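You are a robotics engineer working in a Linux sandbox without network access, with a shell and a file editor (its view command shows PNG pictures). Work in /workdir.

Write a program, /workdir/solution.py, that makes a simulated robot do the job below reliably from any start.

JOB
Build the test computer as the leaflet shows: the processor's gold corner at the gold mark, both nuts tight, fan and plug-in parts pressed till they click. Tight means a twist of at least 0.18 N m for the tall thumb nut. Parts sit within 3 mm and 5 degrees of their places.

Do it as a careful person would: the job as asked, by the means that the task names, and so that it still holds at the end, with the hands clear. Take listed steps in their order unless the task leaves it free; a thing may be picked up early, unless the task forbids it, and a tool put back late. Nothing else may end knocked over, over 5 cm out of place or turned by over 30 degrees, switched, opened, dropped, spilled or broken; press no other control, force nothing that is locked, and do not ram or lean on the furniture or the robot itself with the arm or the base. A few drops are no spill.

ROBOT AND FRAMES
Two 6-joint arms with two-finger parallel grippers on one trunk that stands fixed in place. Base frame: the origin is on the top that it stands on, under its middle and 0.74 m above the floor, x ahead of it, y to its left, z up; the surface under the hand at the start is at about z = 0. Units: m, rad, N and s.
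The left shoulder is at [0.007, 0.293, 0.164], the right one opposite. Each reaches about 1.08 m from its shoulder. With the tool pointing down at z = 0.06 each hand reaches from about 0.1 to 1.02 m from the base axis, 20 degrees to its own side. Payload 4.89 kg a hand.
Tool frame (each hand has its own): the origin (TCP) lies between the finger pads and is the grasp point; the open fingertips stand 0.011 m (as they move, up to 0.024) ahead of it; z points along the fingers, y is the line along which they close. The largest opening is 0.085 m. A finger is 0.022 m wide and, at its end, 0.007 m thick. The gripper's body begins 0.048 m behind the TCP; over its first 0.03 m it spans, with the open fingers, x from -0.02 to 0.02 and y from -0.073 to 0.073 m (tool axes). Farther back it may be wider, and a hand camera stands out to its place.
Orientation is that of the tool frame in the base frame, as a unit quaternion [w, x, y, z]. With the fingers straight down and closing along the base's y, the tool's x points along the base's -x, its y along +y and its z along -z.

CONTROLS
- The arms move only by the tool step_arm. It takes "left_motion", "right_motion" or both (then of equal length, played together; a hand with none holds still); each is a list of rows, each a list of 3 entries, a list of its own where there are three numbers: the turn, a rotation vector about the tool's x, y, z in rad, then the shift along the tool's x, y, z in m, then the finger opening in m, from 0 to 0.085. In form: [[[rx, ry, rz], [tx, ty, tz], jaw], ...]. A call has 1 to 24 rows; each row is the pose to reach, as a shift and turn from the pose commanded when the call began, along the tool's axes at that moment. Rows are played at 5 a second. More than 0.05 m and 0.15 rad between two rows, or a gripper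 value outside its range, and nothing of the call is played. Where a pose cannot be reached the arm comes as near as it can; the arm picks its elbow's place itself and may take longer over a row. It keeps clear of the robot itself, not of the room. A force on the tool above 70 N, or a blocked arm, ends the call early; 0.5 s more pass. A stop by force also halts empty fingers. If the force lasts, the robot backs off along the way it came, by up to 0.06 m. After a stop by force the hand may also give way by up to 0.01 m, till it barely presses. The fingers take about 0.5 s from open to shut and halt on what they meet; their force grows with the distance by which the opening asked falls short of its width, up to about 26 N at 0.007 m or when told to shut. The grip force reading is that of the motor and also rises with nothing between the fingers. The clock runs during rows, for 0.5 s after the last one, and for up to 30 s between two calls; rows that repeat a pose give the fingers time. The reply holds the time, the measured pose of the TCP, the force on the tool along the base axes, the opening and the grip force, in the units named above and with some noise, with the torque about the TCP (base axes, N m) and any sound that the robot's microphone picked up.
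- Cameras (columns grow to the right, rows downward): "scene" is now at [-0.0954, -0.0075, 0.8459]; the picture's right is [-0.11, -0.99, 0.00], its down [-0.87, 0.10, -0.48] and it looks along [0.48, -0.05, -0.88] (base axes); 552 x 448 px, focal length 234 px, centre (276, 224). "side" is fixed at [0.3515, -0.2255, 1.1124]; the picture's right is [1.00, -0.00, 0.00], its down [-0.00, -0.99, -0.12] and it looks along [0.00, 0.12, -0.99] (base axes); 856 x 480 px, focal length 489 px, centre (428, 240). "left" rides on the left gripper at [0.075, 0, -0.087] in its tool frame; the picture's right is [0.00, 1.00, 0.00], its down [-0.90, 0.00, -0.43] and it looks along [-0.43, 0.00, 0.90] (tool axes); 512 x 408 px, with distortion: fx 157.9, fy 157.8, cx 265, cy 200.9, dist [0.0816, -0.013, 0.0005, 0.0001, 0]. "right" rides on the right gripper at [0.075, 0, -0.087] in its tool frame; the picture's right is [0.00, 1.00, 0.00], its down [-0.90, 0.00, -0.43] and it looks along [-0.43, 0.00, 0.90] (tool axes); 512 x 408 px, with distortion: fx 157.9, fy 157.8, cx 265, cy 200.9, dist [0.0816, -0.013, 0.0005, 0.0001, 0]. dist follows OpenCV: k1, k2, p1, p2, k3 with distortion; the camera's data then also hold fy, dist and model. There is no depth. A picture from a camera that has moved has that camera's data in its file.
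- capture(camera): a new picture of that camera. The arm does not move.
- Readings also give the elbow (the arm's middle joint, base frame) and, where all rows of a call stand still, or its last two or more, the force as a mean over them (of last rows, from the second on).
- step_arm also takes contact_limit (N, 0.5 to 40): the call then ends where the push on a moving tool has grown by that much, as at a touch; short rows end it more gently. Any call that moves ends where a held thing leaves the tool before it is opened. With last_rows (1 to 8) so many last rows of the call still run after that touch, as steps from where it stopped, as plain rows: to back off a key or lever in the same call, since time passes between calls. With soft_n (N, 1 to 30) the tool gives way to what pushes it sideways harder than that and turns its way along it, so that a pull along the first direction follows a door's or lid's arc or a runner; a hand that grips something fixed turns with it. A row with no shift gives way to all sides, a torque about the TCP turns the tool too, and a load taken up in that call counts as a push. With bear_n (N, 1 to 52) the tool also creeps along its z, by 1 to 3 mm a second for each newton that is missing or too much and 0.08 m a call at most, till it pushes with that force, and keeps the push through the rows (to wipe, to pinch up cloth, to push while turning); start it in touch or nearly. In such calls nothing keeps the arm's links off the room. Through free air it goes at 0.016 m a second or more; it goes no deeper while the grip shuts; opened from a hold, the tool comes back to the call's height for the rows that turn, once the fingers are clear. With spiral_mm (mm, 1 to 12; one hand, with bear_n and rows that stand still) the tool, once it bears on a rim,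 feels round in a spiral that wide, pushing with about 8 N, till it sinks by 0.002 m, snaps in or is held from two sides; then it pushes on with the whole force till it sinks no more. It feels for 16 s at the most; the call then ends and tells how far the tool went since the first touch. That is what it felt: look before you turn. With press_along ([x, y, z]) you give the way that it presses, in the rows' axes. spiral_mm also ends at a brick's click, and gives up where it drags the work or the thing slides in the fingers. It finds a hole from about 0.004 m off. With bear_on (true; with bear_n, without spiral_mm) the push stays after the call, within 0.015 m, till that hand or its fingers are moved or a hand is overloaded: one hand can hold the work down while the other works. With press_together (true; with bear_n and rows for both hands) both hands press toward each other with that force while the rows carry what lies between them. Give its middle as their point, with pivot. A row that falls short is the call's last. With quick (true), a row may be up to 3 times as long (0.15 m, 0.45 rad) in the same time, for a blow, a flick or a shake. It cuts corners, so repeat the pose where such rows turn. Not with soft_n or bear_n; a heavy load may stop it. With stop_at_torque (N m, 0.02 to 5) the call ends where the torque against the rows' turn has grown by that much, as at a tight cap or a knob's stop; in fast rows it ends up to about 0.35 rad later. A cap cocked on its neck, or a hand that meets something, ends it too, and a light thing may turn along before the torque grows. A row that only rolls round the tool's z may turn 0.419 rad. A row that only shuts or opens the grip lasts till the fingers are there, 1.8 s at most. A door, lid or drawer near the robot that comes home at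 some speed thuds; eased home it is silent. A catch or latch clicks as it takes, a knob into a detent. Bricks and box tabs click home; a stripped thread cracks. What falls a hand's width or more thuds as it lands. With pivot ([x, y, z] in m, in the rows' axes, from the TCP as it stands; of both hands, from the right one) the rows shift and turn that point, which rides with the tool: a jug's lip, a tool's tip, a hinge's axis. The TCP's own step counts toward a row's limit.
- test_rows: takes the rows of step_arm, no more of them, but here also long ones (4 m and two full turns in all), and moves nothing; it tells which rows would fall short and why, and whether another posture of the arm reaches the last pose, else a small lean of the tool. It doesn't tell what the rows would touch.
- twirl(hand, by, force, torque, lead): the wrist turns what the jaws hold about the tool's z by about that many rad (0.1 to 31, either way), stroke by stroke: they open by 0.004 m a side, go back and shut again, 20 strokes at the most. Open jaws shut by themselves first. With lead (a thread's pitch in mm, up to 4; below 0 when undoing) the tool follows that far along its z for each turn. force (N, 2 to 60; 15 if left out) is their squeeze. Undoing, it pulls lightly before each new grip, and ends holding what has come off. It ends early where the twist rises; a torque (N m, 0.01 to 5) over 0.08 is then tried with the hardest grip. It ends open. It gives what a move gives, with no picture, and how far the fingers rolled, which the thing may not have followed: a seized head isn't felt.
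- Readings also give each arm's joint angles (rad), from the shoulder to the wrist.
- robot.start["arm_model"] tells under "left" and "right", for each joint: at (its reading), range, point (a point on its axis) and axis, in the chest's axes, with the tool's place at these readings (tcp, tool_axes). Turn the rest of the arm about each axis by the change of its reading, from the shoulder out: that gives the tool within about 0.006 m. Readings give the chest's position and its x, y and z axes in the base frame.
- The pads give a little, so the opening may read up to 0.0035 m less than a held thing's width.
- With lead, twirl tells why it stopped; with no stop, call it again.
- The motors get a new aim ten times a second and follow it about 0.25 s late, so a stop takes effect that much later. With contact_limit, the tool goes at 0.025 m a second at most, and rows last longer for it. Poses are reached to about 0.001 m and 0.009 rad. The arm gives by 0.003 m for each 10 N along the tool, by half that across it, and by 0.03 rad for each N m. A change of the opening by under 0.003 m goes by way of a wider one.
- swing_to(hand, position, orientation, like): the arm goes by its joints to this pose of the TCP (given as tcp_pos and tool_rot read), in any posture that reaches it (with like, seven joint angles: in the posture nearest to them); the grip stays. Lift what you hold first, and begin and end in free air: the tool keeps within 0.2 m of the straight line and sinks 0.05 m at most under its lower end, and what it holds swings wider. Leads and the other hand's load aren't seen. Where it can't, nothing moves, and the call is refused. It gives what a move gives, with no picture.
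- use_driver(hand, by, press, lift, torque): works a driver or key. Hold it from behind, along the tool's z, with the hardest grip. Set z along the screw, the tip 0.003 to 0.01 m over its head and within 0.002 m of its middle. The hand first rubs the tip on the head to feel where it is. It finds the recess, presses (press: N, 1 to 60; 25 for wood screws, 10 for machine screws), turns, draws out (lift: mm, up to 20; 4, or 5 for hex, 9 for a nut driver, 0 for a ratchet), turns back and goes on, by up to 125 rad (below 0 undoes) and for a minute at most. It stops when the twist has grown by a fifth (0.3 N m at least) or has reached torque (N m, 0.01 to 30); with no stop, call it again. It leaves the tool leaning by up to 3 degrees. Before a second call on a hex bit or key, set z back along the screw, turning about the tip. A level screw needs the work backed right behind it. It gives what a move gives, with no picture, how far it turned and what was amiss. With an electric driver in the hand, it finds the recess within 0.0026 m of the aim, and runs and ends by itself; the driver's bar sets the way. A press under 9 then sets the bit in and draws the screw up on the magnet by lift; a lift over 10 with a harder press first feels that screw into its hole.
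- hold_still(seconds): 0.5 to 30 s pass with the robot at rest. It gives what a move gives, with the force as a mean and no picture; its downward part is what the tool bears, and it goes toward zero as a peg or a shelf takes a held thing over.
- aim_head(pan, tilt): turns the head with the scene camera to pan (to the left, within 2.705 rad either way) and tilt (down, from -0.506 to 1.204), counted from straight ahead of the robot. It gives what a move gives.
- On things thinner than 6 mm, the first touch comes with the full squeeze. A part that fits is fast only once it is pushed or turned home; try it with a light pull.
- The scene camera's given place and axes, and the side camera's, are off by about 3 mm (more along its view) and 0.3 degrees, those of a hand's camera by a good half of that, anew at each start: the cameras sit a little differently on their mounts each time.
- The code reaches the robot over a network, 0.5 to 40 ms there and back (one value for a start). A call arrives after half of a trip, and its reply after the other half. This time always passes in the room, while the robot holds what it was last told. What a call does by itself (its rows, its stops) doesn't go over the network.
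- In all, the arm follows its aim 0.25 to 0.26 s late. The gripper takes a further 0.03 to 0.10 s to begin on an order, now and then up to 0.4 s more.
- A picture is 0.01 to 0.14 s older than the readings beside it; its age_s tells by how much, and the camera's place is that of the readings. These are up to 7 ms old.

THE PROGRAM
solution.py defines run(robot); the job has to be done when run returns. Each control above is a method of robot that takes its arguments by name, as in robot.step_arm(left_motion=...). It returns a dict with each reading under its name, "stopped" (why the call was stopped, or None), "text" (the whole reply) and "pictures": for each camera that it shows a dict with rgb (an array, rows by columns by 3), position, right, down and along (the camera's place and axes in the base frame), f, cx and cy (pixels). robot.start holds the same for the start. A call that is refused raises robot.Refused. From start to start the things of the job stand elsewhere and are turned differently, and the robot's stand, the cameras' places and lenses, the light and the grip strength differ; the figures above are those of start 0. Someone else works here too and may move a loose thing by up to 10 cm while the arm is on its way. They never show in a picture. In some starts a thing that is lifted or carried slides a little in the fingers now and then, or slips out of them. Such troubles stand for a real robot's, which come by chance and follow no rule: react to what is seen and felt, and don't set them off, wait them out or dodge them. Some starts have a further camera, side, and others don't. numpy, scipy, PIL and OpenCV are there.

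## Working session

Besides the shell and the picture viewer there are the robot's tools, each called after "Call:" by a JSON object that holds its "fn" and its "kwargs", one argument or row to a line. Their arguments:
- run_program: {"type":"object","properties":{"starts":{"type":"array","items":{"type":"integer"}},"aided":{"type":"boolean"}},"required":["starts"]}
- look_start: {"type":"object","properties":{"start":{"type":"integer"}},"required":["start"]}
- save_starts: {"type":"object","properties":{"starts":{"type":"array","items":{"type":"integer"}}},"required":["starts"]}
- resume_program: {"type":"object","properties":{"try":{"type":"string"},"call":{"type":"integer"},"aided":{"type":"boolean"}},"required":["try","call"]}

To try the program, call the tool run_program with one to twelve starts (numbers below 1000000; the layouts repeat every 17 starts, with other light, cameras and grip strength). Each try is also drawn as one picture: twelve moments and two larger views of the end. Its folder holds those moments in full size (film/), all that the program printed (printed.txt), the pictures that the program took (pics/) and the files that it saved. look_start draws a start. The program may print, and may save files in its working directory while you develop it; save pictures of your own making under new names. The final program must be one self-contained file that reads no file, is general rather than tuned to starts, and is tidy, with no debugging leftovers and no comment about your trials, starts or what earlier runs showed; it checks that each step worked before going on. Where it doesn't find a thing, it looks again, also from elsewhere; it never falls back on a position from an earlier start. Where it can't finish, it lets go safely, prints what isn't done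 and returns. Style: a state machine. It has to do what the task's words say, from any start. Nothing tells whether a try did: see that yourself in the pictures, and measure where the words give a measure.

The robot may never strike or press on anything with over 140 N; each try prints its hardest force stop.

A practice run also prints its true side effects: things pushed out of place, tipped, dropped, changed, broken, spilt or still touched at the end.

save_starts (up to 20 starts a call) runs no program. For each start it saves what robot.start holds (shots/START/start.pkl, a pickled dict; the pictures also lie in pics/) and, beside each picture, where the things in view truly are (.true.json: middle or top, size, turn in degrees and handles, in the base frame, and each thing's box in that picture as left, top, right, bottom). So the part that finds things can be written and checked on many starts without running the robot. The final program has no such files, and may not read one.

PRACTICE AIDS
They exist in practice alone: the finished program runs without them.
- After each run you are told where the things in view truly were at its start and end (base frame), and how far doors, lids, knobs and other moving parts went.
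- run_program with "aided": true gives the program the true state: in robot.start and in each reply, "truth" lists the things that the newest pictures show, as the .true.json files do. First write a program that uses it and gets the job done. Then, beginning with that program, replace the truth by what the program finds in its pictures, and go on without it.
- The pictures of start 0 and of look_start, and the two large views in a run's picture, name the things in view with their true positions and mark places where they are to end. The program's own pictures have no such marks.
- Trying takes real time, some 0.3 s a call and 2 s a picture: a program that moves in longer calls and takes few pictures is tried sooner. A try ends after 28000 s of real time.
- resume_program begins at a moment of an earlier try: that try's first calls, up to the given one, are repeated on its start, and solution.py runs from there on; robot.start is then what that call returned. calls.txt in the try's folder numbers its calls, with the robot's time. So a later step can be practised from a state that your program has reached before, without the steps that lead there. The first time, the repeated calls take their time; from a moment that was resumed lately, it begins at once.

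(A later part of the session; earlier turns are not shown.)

```bash
cd /workdir; cat src/h_plan.py
```

```text
# ----------------------------------------------------------------------------
# What stands where, and the ways round it
# ----------------------------------------------------------------------------

MAINBOARD, KIT, LEAFLET, PINS = mainboard_shape(), kit_shape(), leaflet_shape(), pins_shape()
LOOSE_LAYER = block((-200, 900), (-900, 900), (0, 50))


class Trouble(Exception):
    """A step has not worked."""


class Bench:
    """What is known about the things on the bench."""

    def __init__(self):
        self.kit = self.board = self.leaflet = None
        self.parts = parts_list()

    def fixed(self):
        boxes = MAST
        if self.kit is not None:
            boxes += (BENCH + KIT.boxes).at(self.kit) + MAINBOARD.boxes.at(self.board)
        if self.leaflet is not None:
            boxes += (LEAFLET.boxes.at(LEAN) + block((70, 195), around(0, 420), (0, 120))).at(self.leaflet)
        return boxes

    def ground(self):
        """What nothing can sink into."""
        return (BENCH[:1] + KIT.boxes[:1]).at(self.kit) + MAINBOARD.boxes[:1].at(self.board)

    def things(self, *without):
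        """All that is known to stand about."""
        return self.fixed() + total(part.boxes for part in self.parts if part.pose is not None and part not in without)

    def move_board(self, board):
        for part in self.parts:
            if part.fitted:
                part.pose = board @ inverse(self.board) @ part.pose
        self.board = board

    def stowed(self, part, pose):
        """Whether a part at this pose is in its holder."""
        return part.holder is not None and max(apart(pose, self.kit @ part.holder)) < 6

    def places(self):
        return carry(self.kit, grid_of((0, 0), 290, 550))

    def slots_near(self, part):
        """Poses in its holder or its socket that a part may have fallen into."""
        slots = [self.kit @ part.holder] if part.holder is not None else []
        slots += [raised(self.seats(part)[0], 5)] * (part.design.fastening == CLICKED)
        return [slot for slot in slots if norm(carry(slot, part.design.middle) - part.middle) < 60]

    def seats(self, part):
        return [self.board @ part.seat @ spin for spin in part.design.turns]

    def seat_near(self, part, pose):
        return min(self.seats(part), key=lambda seat: apart(seat, pose)[1])

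    def astray(self, part):
        """How far the top of a part is beside its place, and how far above or below it."""
        way = carry(part.pose, part.design.crown) - carry(self.seat_near(part, part.pose), part.design.crown)
        return norm(way[:, :2]).max(), max(way[:, 2].max(), -way[:, 2].min() - 1.2 * (part.design.fastening == CLICKED))

    def sits_right(self, part):
        """Whether a part is at its place. One that can be pressed is first held to a finer measure than is needed."""
        beside, above = self.astray(part)
        spare = max(0, 1.2 - 0.6 * part.thumbings) if part.design.fastening == CLICKED else 0
        return beside < part.design.leeway - spare and above < 2.8 - spare


def clearance(hand, joints, gripper, obstacles):
    """How near the arm, with the gripper's boxes, comes to the obstacles or to its own foot."""
    links = hand.arm.links(joints)
    gripper = gripper.at(hand.arm.forward(joints))
    return min((links[2:] + gripper).gap(obstacles), (links[7:] + gripper).gap(links[:3]) - 10)


def explore(first, last, passable):
    """Stops on a way between two postures, found by chance steps from both ends; or None."""
    trees = [[first]], [[last]]
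    for attempt in range(700):
        mine, theirs = trees[attempt % 2], trees[1 - attempt % 2]
        path = mine[int(len(mine) * np.sqrt(CHANCE.random()))]
        step = path[-1] + CHANCE.normal(size=6) * CHANCE.uniform(0.05, 0.4) * (1, 0.7, 1, 1.3, 1, 1)
        if passable(path[-1], step):
            mine.append(path + [step])
            nearest = min(theirs, key=lambda other: norm(other[-1] - step))
            if passable(step, nearest[-1]):
                stops, short = (mine[-1] + nearest[::-1])[::-1 if attempt % 2 else 1], [first]
                while len(stops) > 1:
                    stops = stops[next((k for k in range(len(stops) - 1, 1, -1) if passable(stops[0], stops[k])), 1):]
                    short.append(stops[0])
                return short
    return None


def route(hand, goal, things, opening=None, inventive=True):
    """Rows that take the hand to a pose without touching anything, if possible up, across and down; or None."""
    arm = hand.arm
    first, last = arm.solve(hand.aim, hand.joints), arm.solve(goal)
    if last is None:
        return None
    first = hand.joints if first is None else first
    gripper = hand.gripper() + (Boxes() if opening is None else hand.gripper(opening))
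    near = things + hand.other.body()
    ends = [(obstacles, [clearance(hand, joints, gripper, obstacles) for joints in (first, last)]) for obstacles in (near, LOOSE_LAYER)]

    def free(joints):
        """The hand may be close to things only near the ends of its way."""
        away = norm(arm.forward(joints)[:3, 3] - [hand.aim[:3, 3], goal[:3, 3]])
        return all(clearance(hand, joints, gripper, obstacles) > min(13, *(np.array(rooms) - 2 + slope * np.maximum(away - slack, 0)))
                   for (obstacles, rooms), slack, slope in zip(ends, (45, 15), (0.15, 0.4)))

    def passable(start, end):
        return arm.allows(end) and all(map(free, arm.swing(start, end, 18)[::-1]))

    for height in (0, 110, 150, 200, 260, 330):
        top, over = (raised(pose, max(0, height - pose[2, 3])) for pose in (hand.aim, goal))
        rise, sink = arm.line(first, top), arm.line(last, over)
        if rise and sink and passable(rise[-1], sink[-1]) and all(map(free, rise + sink)):
            across = arm.swing(rise[-1], sink[-1])
            path = rise[1:] + rise[1:][-1:] + across + sink[:0:-1] + [last] * (len(sink) > 1)
            return [arm.forward(joints) for joints in path[:-1]] + [goal]
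    stops = explore(first, last, passable) if inventive else None
    return stops and [arm.forward(joints) for start, end in zip(stops, stops[1:]) for joints in arm.swing(start, end, 30) + [end]][:-1] + [goal]


def overhead(point, yaw, forward=0.0, sideways=0.0):
    """The tool pointing down, with its camera above the given point, or that far behind or beside it."""
    return shift(*point) @ turn(Z, yaw) @ shift(75 - forward, sideways, 0) @ DOWN


def viewpoints(hand, bench, part):
    """Two nearby poses from which the hand's camera sees a part well, from its two long sides."""
    point, top = part.middle, part.top
    things, gripper = bench.things() + hand.other.home_body, hand.gripper(WIDE)
    screens = things[things.distances(np.array([point]))[0] > 12]
    best, best_cost = None, np.inf
    for yaw, lift, forward, offset in itertools.product(range(0, 360, 30), (45, 70, 100), (25, -15), (0, -45, 45)):
        cost = 0.5 * lift + 0.3 * abs(offset) + 0.15 * abs(forward - 25)
        poses = [overhead((*point[:2], top + lift), yaw, forward, offset + side) for side in (-60, 60)]
        cost += 0.06 * apart(poses[0], hand.aim)[1] + 0.25 * abs(poses[0][:3, 1] @ part.pose[:3, :3]) @ part.design.size
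        if cost > best_cost or any(screens.crossed(np.array([point]), (pose @ hand.mount)[:3, 3]).any() for pose in poses):
            continue
        if all(gripper.at(pose).gap(things) > 14 for pose in poses):
            joints = [hand.arm.solve(pose) for pose in poses]
            if all(one is not None and clearance(hand, one, gripper, things) > 14 for one in joints):
                if abs(joints[0][5] - joints[1][5]) < 1.5:
                    best, best_cost = poses, cost
    return best and sorted(best, key=lambda pose: apart(pose, hand.aim)[0])


def watchpoints(hand, bench, moves, dips, distances):
    """Poses from which a hand with shut fingers sees the other one's load from the side; the best first.

    moves: where the other hand is going to be meanwhile.
    """
    holder, things = hand.other, bench.things()
    point, size = holder.load[:3, 3], holder.part.design.size
    near = things + total(holder.gripper().at(pose) + holder.arm.links(holder.joints).at(shift(*(pose - holder.tool)[:3, 3]))
                          for pose in [holder.tool] + moves)
    screens = things + (knuckles(holder.opening) + PALM + CAMERA_BODY).at(holder.tool)
    own = unit(point - (holder.tool @ holder.mount)[:3, 3])
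    options = []
    for bearing, dip, distance in itertools.product(range(0, 360, 15), dips, distances):
        camera = shift(*point) @ turn(Z, bearing) @ turn(Y, 90 + dip) @ shift(0, 0, -distance)
        sight = camera[:3, 2]
        if not screens.crossed(np.array([point]), camera[:3, 3]).any():
            broadside = abs(sight @ holder.load[:3, :3]) @ unit(1 / size)
            cost = distance / 30 + dip / 40 + 4 * abs(sight @ own) - 2 * broadside + 1.5 * hand.sign * sight[1]
            for roll, askance in itertools.product(range(0, 360, 45), (15, 32)):
                pose = camera @ turn(Z, roll) @ turn(X, -askance) @ inverse(MOUNT)
                options.append((cost + askance / 40 + 0.008 * apart(pose, hand.aim)[1], pose))
    for _, pose in sorted(options, key=lambda option: option[0]):
        gripper = hand_boxes(0).at(pose)
        on_own_side = hand.sign * (carry(pose, -200 * Z) - carry(holder.tool, -200 * Z))[1] > 60
        if on_own_side and gripper.gap(LOOSE_LAYER) > 6 and gripper.gap(near) > 14:
            joints = hand.arm.solve(pose)
            if joints is not None and clearance(hand, joints, hand_boxes(0), near) > 14:
                yield pose


class Reach:
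    """A grip that a hand can take, or leave, on a part at a pose."""

    def __init__(self, hand, grip, pose, opening, cost):
        self.hand, self.grip, self.opening, self.cost = hand, grip, opening, cost
        self.pose, self.tool = pose, pose @ grip.pose


def swept(opening, width):
    """The room that the gripper needs to come in, shut and go."""
    return hand_boxes(opening) + hand_boxes(opening).at(shift(0, 0, -22)) + hand_boxes(width)[:6]


def fits_part(design, grip, opening):
    body = design.shape.boxes.at(inverse(grip.pose))
    rest = body[design.shape.boxes.distances(np.array([grip.core]))[0] > 0]
    return swept(opening, round(grip.width + 1.5, 1)).gap(rest) > 0.2 and hand_boxes(grip.width)[6:].gap(body) > 1.5


def opening_for(design, grip, pose, things):
    """The cost and the size of the best opening that there is room for round a grip; or None."""
    tool = pose @ grip.pose
    near, options = things.near(tool[:3, 3], 220), []
    for spare in (16, 10, 6, 3.5):
        opening = min(WIDE, grip.width + spare)
        room = swept(opening, grip.width).at(tool).gap(near, far=5.0)
        if room > -1.8 if grip.taken else room > 0.3 and fits_part(design, grip, opening):
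            options.append((4 / (max(room, 0) + 0.7) + 12 / (opening - grip.width) - 10 * min(room, 0), opening))
    return min(options, default=None)


def reach_for(hand, design, grip, pose, things, known):
    """The Reach for a grip; None if it can't be had."""
    tool = pose @ grip.pose
    slant = np.degrees(np.arccos(np.clip(-tool[2, 2], -1, 1)))
    if slant > 56 + 8 * grip.taken:
        return None
    key = (id(grip), id(pose))
    if key not in known:
        known[key] = opening_for(design, grip, pose, things)
    if known[key] is None:
        return None
    cost, opening = known[key]
    joints = hand.arm.solve(tool)
    if joints is None or hand.arm.solve(raised(tool, 50), joints) is None or hand.arm.solve(tool @ shift(0, 0, -45)) is None:
        return None
    links = hand.arm.links(joints)
    front = links[7:] + hand_boxes(opening).at(tool)
    if min(links[2:].gap(things), front.gap(links[:3]) - 10, (links + front).gap(hand.other.home_body) - 15) < 10 - 5 * grip.taken:
        return None
    cost += 0.05 * slant + 0.004 * abs(tool[1, 3] - 250 * hand.sign) + 0.1 * abs(joints[5])
    return Reach(hand, grip, pose, opening, cost)


def reaches(hands, design, grips, poses, things, wanted):
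    """The cheapest ways to hold a part at one of the poses."""
    found, known = [], {}
    for grip in grips:
        if len(found) >= wanted and grip.cost > sorted(way.grip.cost + way.cost for way in found)[wanted - 1] - 1.5:
            break
        ways = (reach_for(hand, design, grip, pose, things, known) for hand in hands for pose in poses)
        found += [way for way in ways if way]
    return sorted(found, key=lambda way: way.grip.cost + way.cost)


def plan_direct(hands, bench, part, pose, grips):
    """The best pair of a Reach at the part and a Reach at its seat with one and the same grip, or None."""
    things, seats, known = bench.things(part), bench.seats(part), {}
    best, best_cost = None, np.inf
    for grip in grips:
        if grip.cost + 3 > best_cost:
            break
        if (seats[0] @ grip.pose)[2, 2] > -0.55:
            continue
        for hand in hands:
            pick = reach_for(hand, part.design, grip, pose, things, known)
            for seat in seats if pick and grip.cost + pick.cost + 1.5 < best_cost else []:
                put = reach_for(hand, part.design, grip, seat, things, known)
                if put and grip.cost + pick.cost + put.cost < best_cost:
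                    best, best_cost = (pick, put), grip.cost + pick.cost + put.cost
    return best, best_cost


def clear_spots(hand, bench):
    """Poses in which a hand can leave its load to rest with nothing else near; the handiest first."""
    design, things = hand.part.design, bench.things()
    floor, places = Floor(things), carry(bench.kit, grid_of((20, 200 * hand.sign), 240, 330))[::7]
    offsets = spread(-1, 1, 0.15) * max(design.size) / 2
    for margin, (rest, yaw) in itertools.product((1 + 70 / max(design.size), 1 + 25 / max(design.size)), resting_ways(hand)):
        heights = np.array([floor.under(places[:, 0] + x, places[:, 1] + y) for x in margin * offsets for y in margin * offsets])
        level = (np.ptp(heights, axis=0) < 1) & (heights[0] < 10)
        nearest = sorted(places[level] + heights[0, level, None] * Z, key=lambda place: norm(place - (420, 200 * hand.sign, 0)))
        pose = turn(Z, yaw) @ rest
        low = design.shape.boxes.at(pose).bounds()[0][:, 2].min()
        for place in nearest[:60:12]:
            spot = shift(*place - carry(pose, design.middle) * (1, 1, 0) - low * Z) @ pose
            tool = spot @ inverse(hand.carried)
            joints = hand.arm.solve(tool)
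            if joints is not None and hand.gripper().at(tool).gap(things) > -2:
                if clearance(hand, joints, hand.gripper().at(shift(0, 0, -20)), things + hand.other.home_body) > 8:
                    yield spot
                    break


def drags(bench, part):
    """Level steps by which a part can be drawn, those that leave it most room first."""
    boxes, things = part.boxes.at(shift(0, 0, 3)), bench.things(part)
    things = things[things.bounds()[1][:, 2] > boxes.bounds()[0][:, 2].min()]
    steps = [carry(turn(Z, bearing), (length, 0, 0)) for bearing in range(0, 360, 30) for length in (15, 30, 50)]
    rooms = [[boxes.at(shift(*share * step)).gap(things) for share in (0, 0.3, 0.6, 1)] for step in steps]
    merits = [room[-1] + 3 * min(0, min(room[1:]) - min(room[0], 0)) + CHANCE.uniform(0, 4) for room in rooms]
    return [steps[k] for k in np.argsort(merits)[::-1]]


def resting_ways(hand):
    """The ways that the load may rest, with the tool at least partly above it, each turned several ways.

    If there is none, the load is tilted and will settle when it is let go.
    """
    def pointing(rest):
        return (rest @ inverse(hand.carried))[:3, 2]

    design = hand.part.design
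    spins = [turn(Z, angle) for angle in range(0, 360, 15)] if design.rolls else design.turns
    rests = [min((rest @ spin for spin in spins), key=lambda rest: pointing(rest)[2]) for rest in design.rests + [UPRIGHT]]
    best = min(rests, key=lambda rest: pointing(rest)[2])
    tilted = turn(unit(np.cross(Z, pointing(best))), np.degrees(np.arccos(np.clip(-pointing(best)[2], -1, 1))) - 45) @ best
    return itertools.product([rest for rest in rests if pointing(rest)[2] < -0.5] or [tilted], (0, 90, 180, 270, 45, 135, 225, 315))


def hands_clear(design, giver, taker, opening):
    """How much room the two grippers leave each other when both are on a part."""
    held = swept(min(WIDE, giver.width + 8), giver.width).at(giver.pose)
    return held.gap(swept(opening, taker.width).at(taker.pose), far=6.0)


def meeting(bench, giver, give, taker, take):
    """A pose in free air at which both hands can hold the part."""
    things = bench.things() + LOOSE_LAYER
    one, two = give.pose[:3, 2], take.pose[:3, 2]
    across = unit(one - two)
    down = unit(one + two) if norm(one + two) > 0.3 else give.pose[:3, 0]
    local = axes_from(-down, -giver.sign * across)
    centre = (give.pose[:3, 3] + take.pose[:3, 3]) / 2
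    usual = itertools.product((330, 400), (170, 240), (0, -25, 25, 180), (0, -25, 25), [0])
    face_to_face = itertools.product((400,), (310,), (0, 90, 180, 270), (-40, 40), (0, -15, 15))
    best, best_cost = None, np.inf
    for x, z, pitch, yaw, roll in usual if one @ two > -0.8 else face_to_face:
        pose = shift(x, 0, z) @ turn(Z, yaw) @ turn(X, roll) @ turn(Y, pitch) @ inverse(frame(local, centre))
        joints = [hand.arm.solve(pose @ grip.pose) for hand, grip in ((giver, give), (taker, take))]
        if joints[0] is None or joints[1] is None:
            continue
        cost = sum(abs(own[4] - np.pi / 2) + 0.3 * abs(own[3] - 2.1) for own in joints) + 0.002 * z
        if cost < best_cost:
            back = [hand.arm.solve(pose @ grip.pose @ shift(0, 0, -70), own) for hand, grip, own in zip((giver, taker), (give, take), joints)]
            cases = [(hand, own, hand.other.arm.links(joints[1 - k])) for k, hand in enumerate((giver, taker)) for own in (joints[k], back[k])]
            if all(own is not None and clearance(hand, own, hand_boxes(WIDE), things + other) > 15 for hand, own, other in cases):
                best, best_cost = pose, cost
    return best


def plan_handover(picks, bench, part):
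    """A Reach at the part, a Reach at its seat for the other hand, and a pose to pass it on; or None."""
    design, things = part.design, bench.things(part)
    upright = [grip for grip in design.grips if grip.pose[2, 2] < -0.99]
    hands = {pick.hand.other for pick in picks}
    puts = reaches(hands, design, upright, bench.seats(part), things, 150)
    pairs = sorted(((pick.grip.cost + pick.cost + put.grip.cost + put.cost, pick, put) for pick in picks for put in puts
                    if put.hand is not pick.hand and pick.grip.pose[:3, 2] @ put.grip.pose[:3, 2] < 0.4), key=lambda pair: pair[0])
    usable, rooms = [], {}
    for cost, pick, put in pairs:
        if usable and cost > min(usable, key=lambda pair: pair[0])[0] + 1:
            break
        key = (id(pick.grip), id(put.grip))
        if key not in rooms:
            rooms[key] = hands_clear(design, pick.grip, put.grip, min(WIDE, put.grip.width + 10))
        if rooms[key] > 1.5:
            usable.append((cost + 8 / rooms[key], pick, put))
    for cost, pick, put in sorted(usable, key=lambda pair: pair[0])[:12]:
        pose = meeting(bench, pick.hand, pick.grip, put.hand, put.grip)
        if pose is not None:
            return (pick, put, pose), cost
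    return None, np.inf
```

```bash
cd /workdir; cat src/g_hand.py; cat dev.py devfn.py xp_log.py
```

```text
# ----------------------------------------------------------------------------
# The robot
# ----------------------------------------------------------------------------

STIFFNESS = 3.6  # N for each mm that the arm gives
UNSTICKING = np.array([0.25, 0.25, 0.25, 0.6, 0.6, 0.6])  # degrees by which each joint surely moves
SIGNS = np.array(list(itertools.product((-1, 1), repeat=6)))


class Arm:
    """The kinematics of one arm."""

    def __init__(self, model, chest):
        self.moving = [k for k, axis in enumerate(model["axis"]) if any(axis)]
        self.rest = np.array(model["at"])[self.moving]
        self.limits = np.array(model["range"])[self.moving]
        self.points = carry(chest, 1000 * np.array(model["point"])[self.moving])
        self.axes = unit(np.array(model["axis"])[self.moving] @ chest[:3, :3].T)
        tool_axes = Rotation.from_matrix(np.array(model["tool_axes"]).T).as_matrix()
        self.tool = chest @ frame(tool_axes, 1000 * np.array(model["tcp"]))

        foot, shoulder, elbow, wrist, middle, flange = self.points
        across, along = unit(shoulder - foot), self.tool[:3, 2]
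        hinge = flange - 100 * along
        # Foot, shoulder, upper arm, elbow, forearm, its end and three wrist housings, each with the last joint that moves it.
        links = [(0, foot - 164 * Z, foot + 70 * Z, 62, across), (0, foot, shoulder + 65 * across, 58, Z),
                 (1, shoulder, elbow + 131 * across, 48, across), (2, elbow - 35 * across, elbow + 195 * across, 55, elbow - wrist),
                 (2, elbow, wrist, 44, across), (2, wrist - 62 * across, wrist + 50 * across, 62, elbow - wrist),
                 (3, wrist, middle, 42, self.axes[4]),
                 (3, middle + 0.55 * (middle - hinge), hinge, 40, across), (4, hinge - 55 * along, flange, 40, self.axes[4])]
        self.link_joints = [link[0] for link in links]
        self.link_boxes = total(beam(start, end, half, half, y_hint=hint) for _, start, end, half, hint in links)

    def motions(self, joints):
        """How the part of the arm beyond each joint has moved from the rest pose."""
        poses = [SAME]
        for angle, point, axis in zip(joints - self.rest, self.points, self.axes):
            rot = cv2.Rodrigues(angle * axis)[0]
            poses.append(poses[-1] @ frame(rot, point - rot @ point))
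        return np.array(poses[1:])

    def forward(self, joints):
        return self.motions(joints)[-1] @ self.tool

    def links(self, joints):
        return self.link_boxes.at(self.motions(joints)[self.link_joints])

    def allows(self, joints):
        inside = (joints > self.limits[:, 0] + 0.08).all() and (joints < self.limits[:, 1] - 0.08).all()
        return inside and 0.4 < joints[2] < 2.69 and 0.4 < joints[4] < np.pi - 0.4

    def solve(self, goal, joints=None):
        """The joints for a pose, near the given ones or in the elbow-up posture; None if it is out of easy reach."""
        afresh = joints is None
        if afresh:
            x, y, _ = goal[:3, 3] - 240 * goal[:3, 2] - self.points[0]
            if np.hypot(x, y) < 150:
                return None
            joints = np.array([self.axes[0, 2] * np.arctan2(y, x) - np.arcsin(134 / np.hypot(x, y)), 0.2, 1.9, 2.1, 1.57, 0])
            joints[5] = (self.axes[5] @ self.tool[:3, 2]) * np.radians(untwist(inverse(self.forward(joints)) @ goal)[5])
        for _ in range(30):
            motions = self.motions(joints)
            tool = motions[-1] @ self.tool
            error = np.r_[(goal[:3, 3] - tool[:3, 3]) / 300, cv2.Rodrigues(goal[:3, :3] @ tool[:3, :3].T)[0].ravel()]
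            if norm(error) < 1e-3:
                if afresh:
                    joints[5] = (joints[5] + np.pi) % (2 * np.pi) - np.pi
                return joints if self.allows(joints) else None
            axes = np.einsum("nij,nj->ni", motions[:, :3, :3], self.axes)
            points = np.einsum("nij,nj->ni", motions[:, :3, :3], self.points) + motions[:, :3, 3]
            slopes = np.c_[np.cross(axes, tool[:3, 3] - points) / 300, axes].T
            step = np.linalg.solve(slopes.T @ slopes + 1e-4 * np.eye(len(joints)), slopes.T @ error)
            joints = joints + step * min(1, 0.5 / abs(step).max())
        return None

    def swing(self, start, end, step=46.0):
        """Rows, as joints, that turn all joints evenly from start to end."""
        probes = [self.forward(start + (end - start) * share) for share in np.linspace(0, 1, 7)]
        distance, angle = np.max([apart(one, two) for one, two in zip(probes, probes[1:])], 0)
        count = int(np.ceil(6 * max(distance / step, angle / 8.2, 0.1)))
        return [start + (end - start) * k / count for k in range(1, count + 1)]

    def line(self, start, goal):
        """The joints along a straight line from a posture to a pose, or None."""
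        path, tool = [start], self.forward(start)
        for pose in straight(tool, goal, 35) if apart(tool, goal)[0] > 8 else []:
            path.append(self.solve(pose, path[-1]))
            if path[-1] is None:
                return None
        return path


class Hand:
    """One arm with its gripper and camera."""

    def __init__(self, rig, side, start):
        self.rig, self.side = rig, side
        self.sign = 1 if side == "left" else -1
        chest = frame(np.array(start["chest axes"]).T, 1000 * np.array(start["chest position"]))
        self.arm = Arm(start["arm_model"][side], chest)
        self.read(start)
        self.aim, self.jaw = self.tool, min(self.opening, WIDE)
        self.mount = MOUNT
        self.white = None     # how the kitting board's grey looks to its camera
        self.camera_biases = []
        self.part = None      # what it holds,
        self.carried = None   # that part's pose in the tool's frame,
        self.grip = None      # and the grip that it took
        self.home = shift(300, 360 * self.sign, 280) @ DOWN
        self.home_joints = self.arm.solve(self.home)
        self.home_body = self.arm.links(self.home_joints) + hand_boxes(WIDE).at(self.home)

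    def read(self, reply):
        w, x, y, z = reply[self.side + "_tool_rot"]
        self.tool = frame(Rotation.from_quat([x, y, z, w]).as_matrix(), 1000 * np.array(reply[self.side + "_tcp_pos"]))
        self.opening = 1000 * reply[self.side + "_opening"]
        self.force = np.array(reply.get(self.side + "_mean force", reply[self.side + "_force"]))
        self.torque = np.array(reply[self.side + "_torque"])
        self.joints = np.array(reply[self.side + "_joint angles"])[self.arm.moving]

    @property
    def other(self):
        return self.rig.right if self is self.rig.left else self.rig.left

    @property
    def holding(self):
        return self.part is not None and self.opening > 0.7

    def pinches(self, grip):
        """Whether the opening is what this grip should give."""
        return self.opening > 0.7 and abs(self.opening - grip.width) < 3.6

    @property
    def load(self):
        """The pose of the part that it holds."""
        return self.tool @ self.carried

    def gripper(self, opening=None):
        """The gripper and its load, in the tool's frame."""
        boxes = hand_boxes(round(min(WIDE, self.opening if opening is None else opening), 1))
        return boxes + self.part.design.shape.boxes.at(self.carried) if self.part else boxes

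    def body(self):
        return self.arm.links(self.joints) + self.gripper().at(self.tool)

    def rows(self, poses):
        steps = [untwist(inverse(self.aim) @ pose) for pose in poses]
        return [[np.radians(step[3:]).tolist(), (step[:3] / 1000).tolist(), self.jaw / 1000] for step in steps]

    def play(self, poses, **options):
        """Pass through the poses, one a row. Returns why the arm stopped, or None."""
        for first in range(0, len(poses), 24):
            some = poses[first:first + 24]
            reply = self.rig.call("step_arm", **{self.side + "_motion": self.rows(some)}, **options)
            stopped = reply["stopped"] or ("out of reach" if "out of reach" in reply["text"] else None)
            if stopped:
                self.aim = nearest_between(self.aim, some[-1], self.tool) if "row's line" in stopped else self.tool
                return stopped
            distance, angle = apart(self.tool, some[-1])
            self.aim = self.tool if norm(self.force) < 3 and (distance > 3 or angle > 1.5) else some[-1]
        return None

    def move(self, goal, step=45.0, wait=0, **options):
        """Go straight to a pose."""
        return self.play(straight(self.aim, goal, step) + [goal] * wait, **options)

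    def offset(self, goal, points):
        """How far the tool's points are, along each axis, from where a pose has them."""
        return abs(carry(self.tool, points) - carry(goal, points)).max(0)

    def settle(self, goal, points, tolerance):
        """Bring the tool's points to where a pose has them.

        The joints stick and can't make very small steps, so each try begins with a step aside.
        """
        self.move(goal, 8, wait=1)
        errors, here = [], self.arm.forward(self.joints)
        steps = [difference(self.arm.forward(self.joints + np.radians(signs * UNSTICKING)), here) for signs in SIGNS]
        steps = sorted((step for step in steps if 0 < step[2] < 6), key=lambda step: norm(step[:2]))[:6]
        for attempt, step in enumerate(2 * steps):
            if (self.offset(goal, points) < np.multiply(tolerance, 1 + attempt / 10)).all():
                break
            errors.append(difference(self.aim, self.tool))
            aim = nudged(goal, np.sum(errors, 0) / (len(errors) + 2))
            self.play([nudged(aim, step)] * 2 + [aim] * 2)

    def lift(self, height, step=10.0, **options):
        return self.move(raised(self.aim, height), step, **options)

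    def advance(self, distance, step=10.0, **options):
        return self.move(self.aim @ shift(0, 0, distance), step, **options)

    def roll(self, angle, **options):
        """Turn about the tool's z by so many radians."""
        count = int(np.ceil(abs(angle) / 0.41))
        return self.play([self.aim @ turn(Z, np.degrees(angle * k / count)) for k in range(1, count + 1)], **options)

    def bear(self, force, sways=(0, 0, 0), **options):
        """Press straight down with a force, which stays after the call; sway sideways by so much, row by row."""
        along = unit(np.cross(self.aim[:3, 1], Z))
        rows = self.rows([shift(*sway * along) @ self.aim for sway in sways])
        reply = self.rig.call("step_arm", **{self.side + "_motion": rows}, bear_n=force, press_along=(-self.aim[2, :3]).tolist(), **options)
        if reply["stopped"]:
            self.aim = self.tool
        else:
            line = self.tool if options else self.aim
            self.aim = raised(line, self.tool[2, 3] - line[2, 3] - reply[self.side + "_force"][2] / STIFFNESS)

    def draw(self, goal, axes):
        """Creep along some of the base's axes till the tool is level with a pose, however much the arm gives."""
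        for _ in range(4):
            rest = (goal - self.tool)[:3, 3] * axes
            if norm(rest) < 0.4 or self.move(shift(*rest) @ self.aim, 1.5, wait=1, contact_limit=5):
                break

    def ease(self):
        """Take the push off."""
        if self.tool[2, 3] - self.aim[2, 3] > 0.7:
            self.lift(self.tool[2, 3] - self.aim[2, 3] - 0.4, 3)

    def set_jaw(self, opening):
        self.jaw = float(np.clip(opening, 0, WIDE))
        self.play([self.aim] * 2)

    def take(self, part, grip, pose):
        """Note that the fingers have shut on a part at a pose; they draw it to their middle."""
        slip = untwist(inverse(self.tool) @ pose @ grip.pose) * (1, 0, 1, 0, 1, 0)
        self.part, self.grip, self.carried = part, grip, twist(slip) @ inverse(grip.pose)

    def present_grip(self):
        return Grip(inverse(self.carried), self.grip.width, self.grip.core, self.grip.bite, taken=True)

    def let_go(self, opening, distance=45):
        self.set_jaw(opening)
        self.part = None
        self.advance(-distance)

    def look(self):
        picture = self.rig.robot.capture(camera=self.side)["pictures"][self.side]
        # The picture's own pose is the steadier reading, but has a constant offset from the tool's.
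        stated = picture_pose(picture) @ inverse(MOUNT)
        self.camera_biases.append(difference(self.tool, stated))
        tool = nudged(stated, np.median(self.camera_biases, 0))
        return View(picture, self, tool, self.other.arm.links(self.other.joints) + self.arm.links(self.joints)[:4])


def picture_pose(picture):
    axes = np.column_stack([picture["right"], picture["down"], picture["along"]])
    return frame(Rotation.from_matrix(axes).as_matrix(), 1000 * np.asarray(picture["position"]))


def straight(start, goal, step=45.0):
    """Rows along the straight line from start to goal."""
    six = difference(goal, start)
    count = int(max(1, np.ceil(norm(six[:3]) / step - 1e-6), np.ceil(norm(six[3:]) / 8.2)))
    return [nudged(start, six * k / count) for k in range(1, count + 1)]


def nearest_between(start, end, pose):
    six = difference(end, start)
    return nudged(start, six * np.clip(difference(pose, start)[:3] @ six[:3] / (six[:3] @ six[:3] + 1e-6), 0, 1))


class Rig:
    """The robot with its two hands."""

    def __init__(self, robot):
        self.robot = robot
        self.left, self.right = self.hands = [Hand(self, side, robot.start) for side in ("left", "right")]
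        self.heard = ""

    def call(self, control, **arguments):
        reply = getattr(self.robot, control)(**arguments)
        for hand in self.hands:
            hand.read(reply)
        self.heard += str(reply.get("heard") or "")
        return reply
import glob,pickle,json,time,sys
exec(''.join(open(f).read() for f in sorted(glob.glob('/workdir/src/[a-z]_*.py'))))
from tools import grid,gam,save,truth
np.set_printoptions(precision=2,suppress=True,linewidth=170)
class Fake: pass
def rig_of(s):
    r=Fake(); r.start=pickle.load(open(f'/workdir/shots/{s%17}/start.pkl','rb')); return Rig(r)
exec(open('/workdir/devfn.py').read())
exec(open('/workdir/xp_truth.py').read())

def zoom(v,P,half,size,things=(),g=.7,screens=None,boxes=None):
    P=np.array(P,float); d=unit(P-v.eye); dist=norm(P-v.eye); up=v.pose[:3,1]
    r=unit(np.cross(up,d)); dn=np.cross(d,r)
    t=(np.arange(size)+.5)/size*2*half-half; U,V=np.meshgrid(t,t)
    im=gam(np.clip(v.sample(v.rgb,v.project(P+U[...,None]*r+V[...,None]*dn),cv2.INTER_CUBIC),0,255),g).copy()
    def put(Q,col):
        Q=Q-v.eye; s=dist/np.maximum(Q@d,1e-3)
        for a,b in zip((Q@r*s+half)/(2*half)*size,(Q@dn*s+half)/(2*half)*size):
            if 0<=a<size and 0<=b<size: im[int(b),int(a)]=col
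    for sh,T in things:
        e=sh.edges_from(carry(inverse(T),v.eye)); e=e[v.sees(carry(T,e[:,:3]),screens)]
        for k in (-.3,-.15,0,.15,.3): put(carry(T,e[:,:3]+k*e[:,3:6]),(255,0,255))
    if boxes is not None: put(wire(boxes),(255,255,0))
    return im
def label(im,t):
    cv2.putText(im,t,(3,14),0,.45,(0,0,0),3); cv2.putText(im,t,(3,14),0,.45,(255,255,0),1); return im
def wire(B,n=40):
    out=[]
    for T,h in zip(B.poses,B.halves):
        for k in range(3):
            for a,b in itertools.product((-1,1),repeat=2):
                p=np.zeros((n,3)); p[:,k]=np.linspace(-1,1,n); p[:,k-1]=a; p[:,k-2]=b; out.append(carry(T,p*h))
    return np.vstack(out)
def fitdims(views,make,x0,T,slack=2.,reaches=(2,1.5,1.2,1.2),screens=None):
    x=np.array(x0,float); slack=np.broadcast_to(slack,x.shape)
    for reach in reaches:
        sh=make(*x); D=[]
        for k in range(len(x)):
            for h in (1e-3,-1e-3):
                s2=make(*(x+h*np.eye(len(x))[k]))
                if s2.edges.shape==sh.edges.shape: break
            D.append((s2.edges[:,:3]-sh.edges[:,:3])/h)
        D=np.array(D); idx={tuple(p):i for i,p in enumerate(sh.edges[:,:3])}
        J=[];E=[];W=[]
        for n_,v in enumerate(views):
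            Tv=T[n_] if isinstance(T,list) else T
            pts,found,nrm,ln,cl,off=match_edges(v,sh,Tv,reach,screens)
            if not len(pts): continue
            ii=[idx[tuple(p)] for p in pts]; p0=v.project(carry(Tv,pts))
            J.append(np.array([((v.project(carry(Tv,pts+.01*d[ii]))-p0)*nrm).sum(1)/.01 for d in D]).T); E.append(-off); W.append(ln*cl)
        J,E,W=np.vstack(J),np.concatenate(E),np.concatenate(W); dx=0*x
        for wd in (reach,.5*reach,.35*reach,.3*reach):
            w=W/(1+((E+J@dx)/wd)**2)**2; N=J.T@(J*w[:,None])+np.diag(1/slack**2); dx=-np.linalg.solve(N,J.T@(E*w)+(x-x0)/slack**2)
        x=x+dx
    return x,float(np.round(np.median(abs(E+J@dx)),2))
def posed(sh,T):
    s=Shape(); s.boxes=sh.boxes.at(T); e=sh.edges.copy(); e[:,:3]=carry(T,e[:,:3])
    for k in (3,6,9): e[:,k:k+3]=e[:,k:k+3]@T[:3,:3].T
    s.edges=e; return s
def fitboth(views,make,x0,T0,slack=1.5,reaches=(3,2.5,2,1.5,1.2,1.2),ps=(3,3,3,5,5,5),screens=None):
    n=len(x0); x,e=fitdims(views,lambda *x: posed(make(*x[:n]),nudged(T0,x[n:])),list(x0)+[0]*6,SAME,np.r_[np.broadcast_to(slack,n),ps],reaches,screens)
    return x[:n],nudged(T0,x[n:]),e
def load(run):
    """views of a logged run, with the final calibration"""
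    d=pickle.load(open(glob.glob(f'/workdir/runs/{run}/log.pkl')[0],'rb')); r=Fake(); r.start=d['start']; rig=Rig(r); V=[]
    for l in d['log']:
        for h in rig.hands:
            s=l['hands'][h.side]; h.tool=h.aim=s['tool']; h.opening=s['opening']; h.joints=s['joints']; h.mount=d['mounts'][h.side]
        h=getattr(rig,l['side']); v=View(l['picture'],h,l['tool'],h.other.arm.links(h.other.joints)+h.arm.links(h.joints)[:4]); v.tag=l['tag']; v.log=l; V.append(v)
    for v in V[1::-1]: v.hand.white=v.grey()
    return V,rig,d
def bench_of(v):
    b=Bench(); s=v.log['bench']; b.kit,b.board,b.leaflet=s['kit'],s['board'],s['leaflet']
    for p,T,f in zip(b.parts,s['poses'],s['fitted']): p.pose=T; p.fitted=f
    return b
PAL=np.array([(0,200,0),(255,0,0),(0,0,255),(0,255,255),(255,128,0),(255,255,0),(255,150,200),(90,110,160),(200,200,200),(0,0,0)],np.float32)
def feat(v,blur=.9):
    g=v.grain(blur); hsv=np.dstack([(np.angle(g)%(2*np.pi))/2/np.pi*180,np.full(g.shape,255),abs(g)*255]).astype(np.uint8)
    return np.hstack([v.rgb.astype(np.uint8),(v.colours.astype(np.float32)@PAL).astype(np.uint8),cv2.cvtColor(hsv,cv2.COLOR_HSV2RGB)])
def bestview(W,P,k=0): return sorted([v for v in W if v.sees(np.array([P]))[0]] or W,key=lambda v:norm(v.eye-P))[k]
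def rect(v,T,o,u,w,us,ws,s=5,step=10):
    U,W=np.meshgrid(np.arange(us[0],us[1],1/s),np.arange(ws[1],ws[0],-1/s))
    P=np.array(o,float)+U[...,None]*np.array(u)+W[...,None]*np.array(w)
    im=gam(np.clip(v.sample(v.rgb,v.project(carry(T,P)),cv2.INTER_CUBIC),0,255),.7).copy()
    for a in range(int(np.ceil(us[0]/step))*step,int(us[1]),step):
        for b in range(int(np.ceil(ws[0]/step))*step,int(ws[1]),step):
            cv2.circle(im,(int((a-us[0])*s),int((ws[1]-b)*s)),2 if a==0 or b==0 else 1,(255,255,0),-1)
    return im
def pose_in(v,name):
    b=bench_of(v); p=next(p for p in b.parts if p.name==name)
    h=[s for s in v.log['hands'].values() if s['part']==name]
    return p,(h[0]['tool']@h[0]['carried'] if h else p.pose)
def tile(ims,n,f):
    h=max(i.shape[0] for i in ims); w=max(i.shape[1] for i in ims)
    ims=[np.pad(i,((0,h-i.shape[0]),(0,w-i.shape[1]),(0,0))) for i in ims]; ims+=[0*ims[0]]*(-len(ims)%n)
    cv2.imwrite('/workdir/v/'+f,np.vstack([np.hstack(ims[k:k+n]) for k in range(0,len(ims),n)])[...,::-1])
def dimfit(groups,make,x0,slack=1.5,reaches=(3,2,1.5,1.2,1.2)):
    """groups: (views,pose,pose slack,screens). Joint fit of the dimensions and each group's pose."""
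    x=np.array(x0,float); n=len(x); T=[g[1] for g in groups]
    for reach in reaches:
        sh=make(*x); D=[]
        for k in range(n):
            for h in (1e-3,-1e-3):
                s2=make(*(x+h*np.eye(n)[k]))
                if s2.edges.shape==sh.edges.shape: break
            D.append((s2.edges[:,:3]-sh.edges[:,:3])/h)
        D=np.array(D); idx={tuple(p):i for i,p in enumerate(sh.edges[:,:3])}; J=[];C=[];P=[];Ln=[]; m=n+6*len(groups)
        for gi,(views,_,ps,scr) in enumerate(groups):
            for v in views:
                pts,pix,nrm,ln,cl,pl=trace(v,sh,T[gi],reach,scr)
                if not len(pts): continue
                ii=[idx[tuple(p)] for p in pts]; j=np.zeros((len(pts),m))
                for k in range(n): j[:,k]=((v.project(carry(T[gi],pts+.01*D[k][ii]))-pix)*nrm).sum(1)/.01
                for k in range(6): j[:,n+6*gi+k]=((v.project(carry(T[gi]@twist(.01*np.eye(6)[k]),pts))-pix)*nrm).sum(1)/.01
                J.append(j);C.append(cl);P.append(pl);Ln.append(ln)
        J,C,P,Ln=map(np.concatenate,(J,C,P,Ln)); S=np.r_[np.broadcast_to(slack,n),np.concatenate([g[2] for g in groups])]; d=np.zeros(m)
        for w in (1.5,1.,.7,.5):
            e=P-(J@d)[:,None]; ne=np.arange(len(P)),np.argmax(C*np.exp(-.5*(e/max(1.2,reach/2))**2),1); W=Ln*C[ne]/(1+(e[ne]/w)**2)**2
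            d=np.linalg.solve(J.T@(J*W[:,None])+np.diag(1/S**2),J.T@(P[ne]*W))
        x+=d[:n]; T=[t@twist(d[n+6*g:n+6*g+6]) for g,t in enumerate(T)]
    return x,T,np.average(C[ne]*np.exp(-.5*(e[ne]/.7)**2),weights=Ln)


# ======== development logging (not part of the program) ========
import sys,pickle,time,traceback,os
cv2.setNumThreads(1)
np.set_printoptions(precision=1,suppress=True,linewidth=200)
LOG=[]; TAG=['start']; OUT=open('detail.txt','w',buffering=1); T0=time.time()
def say(*a): print(*a,file=OUT)
STD=('time_s','_tcp_pos','_tool_rot','_force','_torque','_opening','_joint','_elbow','joints allow','hardest press','stops so far','chest ','head pan','mean force')
_call=Rig.call
def call(self,control,**a):
    r=_call(self,control,**a); self.last=r
    h=self.left if ('left_motion' in a or a.get('hand')=='left') else self.right
    extra=[l.replace('the force on the tool changed by as much as was asked; the commanded pose is now the measured one','TOUCH')[:260] for l in r['text'].split('\n') if l and not any(k in l.split(':')[0] for k in STD)]
    self.n=getattr(self,'n',0)+1; j=getattr(self,'job',None); off=''
    if j and h.part and j.put and TAG[0].split()[0] in('insert','push_home','straighten','release'): off=str(difference(h.load,j.seat()))+str(near_truth(r,carry(h.load,h.part.design.middle),0))
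    if j and j.bench.board is not None:
        lean={}
        for t in r.get('truth') or []:
            c=carry(inverse(j.bench.board),np.array(t['centre'])*1e3)
            if t['name']=='memory module' and abs(c[0]-2)<4 and c[2]<41.5 and -125<c[1]<-50: lean[int(round((-38-c[1])/20))]=t['tilt']
        old=self.__dict__.setdefault('lean',{})
        if any(abs(v-old.get(k,0))>=2 for k,v in lean.items()): old.update(lean); say('    LEAN #%d'%self.n,TAG[0],dict(sorted(old.items())))
    if extra or TAG[0].split()[0] in('insert','push_home','screw','release','thumb','hand_over','straighten') or max(abs(h.force))>4:
        say('     #%d'%self.n,h.side[0],'t%.0f'%r['time_s'],off or h.tool[:3,3],'F',h.force,{k:v for k,v in a.items() if k in('bear_n','spiral_mm','soft_n')} or '','o%.1f'%h.opening,extra or '')
    return r
Rig.call=call
_View=View.__init__
def _vinit(self,picture,hand,tool,arms):
    _View(self,picture,hand,tool,arms); rig=hand.rig; rig.n=getattr(rig,'n',0)+1
    b=rig.job.bench
    LOG.append(dict(tag=TAG[0],n=rig.n,side=hand.side,picture={k:v for k,v in picture.items() if k!='truth'},tool=tool,hands={h.side:dict(tool=h.tool,opening=h.opening,joints=h.joints,mount=h.mount,part=h.part and h.part.name,carried=h.carried) for h in rig.hands},
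      truth=getattr(rig,'truth',None),bench=dict(kit=b.kit,board=b.board,leaflet=b.leaflet,poses=[p.pose for p in b.parts],fitted=[p.fitted for p in b.parts])))
View.__init__=_vinit
class Spy:
    def __init__(self,robot): self.r=robot
    def __getattr__(self,k): return getattr(self.r,k)
    def capture(self,**a):
        r=self.r.capture(**a); self.rig.truth=r.get('truth'); return r
def near_truth(rig,middle,full=1,r=15):
    T=[t for t in (rig.get('truth') if isinstance(rig,dict) else getattr(rig,'truth',None)) or [] if norm(np.array(t['centre'])*1e3-middle)<r and 'kitting' not in t['name']]
    return ''.join(' e-t%s y%d t%d'%(middle-np.array(t['centre'])*1e3,t['yaw'],t['tilt']) for t in sorted(T,key=lambda t:norm(np.array(t['centre'])*1e3-middle))[:1])
def wrap(cls,name,after=None,before=None):
    f=getattr(cls,name)
    def g(self,*a,**k):
        s=before and before(self,*a,**k); r=f(self,*a,**k)
        if after: after(self,r,s,*a,**k)
        return r
    g.__name__=name; setattr(cls,name,g)
def desc(w):
    if w is None: return '-'
    g=w.grip; return '%s w%.0f o%.0f c%.1f+%.1f tip%s z%s y%s'%(w.hand.side[0],g.width,w.opening,g.cost,w.cost,carry(g.pose,[0,0,tip_depth(g.width)]).round(0),g.pose[:3,2].round(1),g.pose[:3,1].round(1))
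def enter(name):
    def before(self):
        TAG[0]=name+' '+(self.part.name if self.part else ''); say(TAG[0],'#%d t%.0f real%.0f'%(getattr(self.rig,'n',0),getattr(self.rig,'last',{'time_s':0})['time_s'],time.time()-T0))
    return before
for n_,f_ in list(vars(Job).items()):
    if callable(f_) and n_ not in('__init__','run','begin_afresh','check_hold','press','seat','height','look_with_both','ease','listen') and f_.__code__.co_argcount==1: wrap(Job,n_,before=enter(n_))
wrap(Job,'judge',lambda s,r,_: s.bench.astray(s.part)[0]<15 and say('    astray %.1f %.1f'%s.bench.astray(s.part)))
wrap(Job,'plan',lambda s,r,_: say('   ',desc(s.pick),'->',desc(s.put),'' if s.meeting is None else 'PASS'))
wrap(Cell,'calibrate',lambda s,r,_,*a: say('    cal %.2f'%r,untwist(s.bench.board).round(2).tolist(),[untwist(inverse(MOUNT)@h.mount).round(2).tolist() for h in s.hands]))
wrap(Cell,'take_stock',lambda s,r,_,*a,**k: [say('    stock',p.name,None if p.pose is None else p.middle) for p in s.bench.parts if not p.fitted and p.holder is None])
wrap(Cell,'measure',lambda s,r,_,p,T,V: say('    measure',p.name,'%.2f'%r[0],difference(r[1],T),['%.2f'%likeness(p.design.shape,r[1][None],[v])[0] for v in V],'tilt %.0f'%np.degrees(np.arccos(np.clip(r[1][2,2],-1,1))),near_truth(s.rig,carry(r[1],p.design.middle))))
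def _load(s,r,old,h,V):
    say('    load',r,difference(h.carried,old),['%.2f'%likeness(h.part.design.shape,(V[0].tool@h.carried)[None],[v])[0] for v in V],near_truth(s.rig,carry(V[0].tool@h.carried,h.part.design.middle)))
wrap(Cell,'measure_load',_load,lambda s,h,V:h.carried)
wrap(Cell,'measure_board',lambda s,r,old,V: say('    board',difference(s.bench.board,old).round(2)[[0,1,5]].tolist(),difference(s.bench.board,s.bench.kit).round(2)[[0,1,5]].tolist()),lambda s,V:s.bench.board)
wrap(Cell,'measure_pins',lambda s,r,old,h: say('    pins',r,untwist(inverse(old)@h.carried)[5].round(0),'est yaw %.0f'%np.degrees(np.arctan2(h.load[1,0],h.load[0,0])),near_truth(s.rig,carry(h.load,h.part.design.middle))),lambda s,h:h.carried)
wrap(Cell,'guesses',lambda s,r,_,p,V,pl,*a,**k: len(pl)>200 and say('    guesses',p.name,*[carry(T,p.design.middle).round(0) for T in r]))
_print=print
def print(*a,**k):
    if 'file' not in k: _print('!!',*a,file=OUT)
    e=sys.exc_info()[1]
    if e is not None and not isinstance(e,Trouble): _print('!! BUG',traceback.format_exc()[-700:],file=OUT); _print('BUG',traceback.format_exc()[-400:])
    _print(*a,**k)
def run(robot):
    spy=Spy(robot); job=Job(spy); spy.rig=job.rig; job.rig.job=job
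    try: job.run()
    finally:
        pickle.dump(dict(log=LOG,start={k:v for k,v in robot.start.items() if k!='pictures'},mounts={h.side:h.mount for h in job.cell.hands},board=job.bench.board),open('log.pkl','wb'))
```

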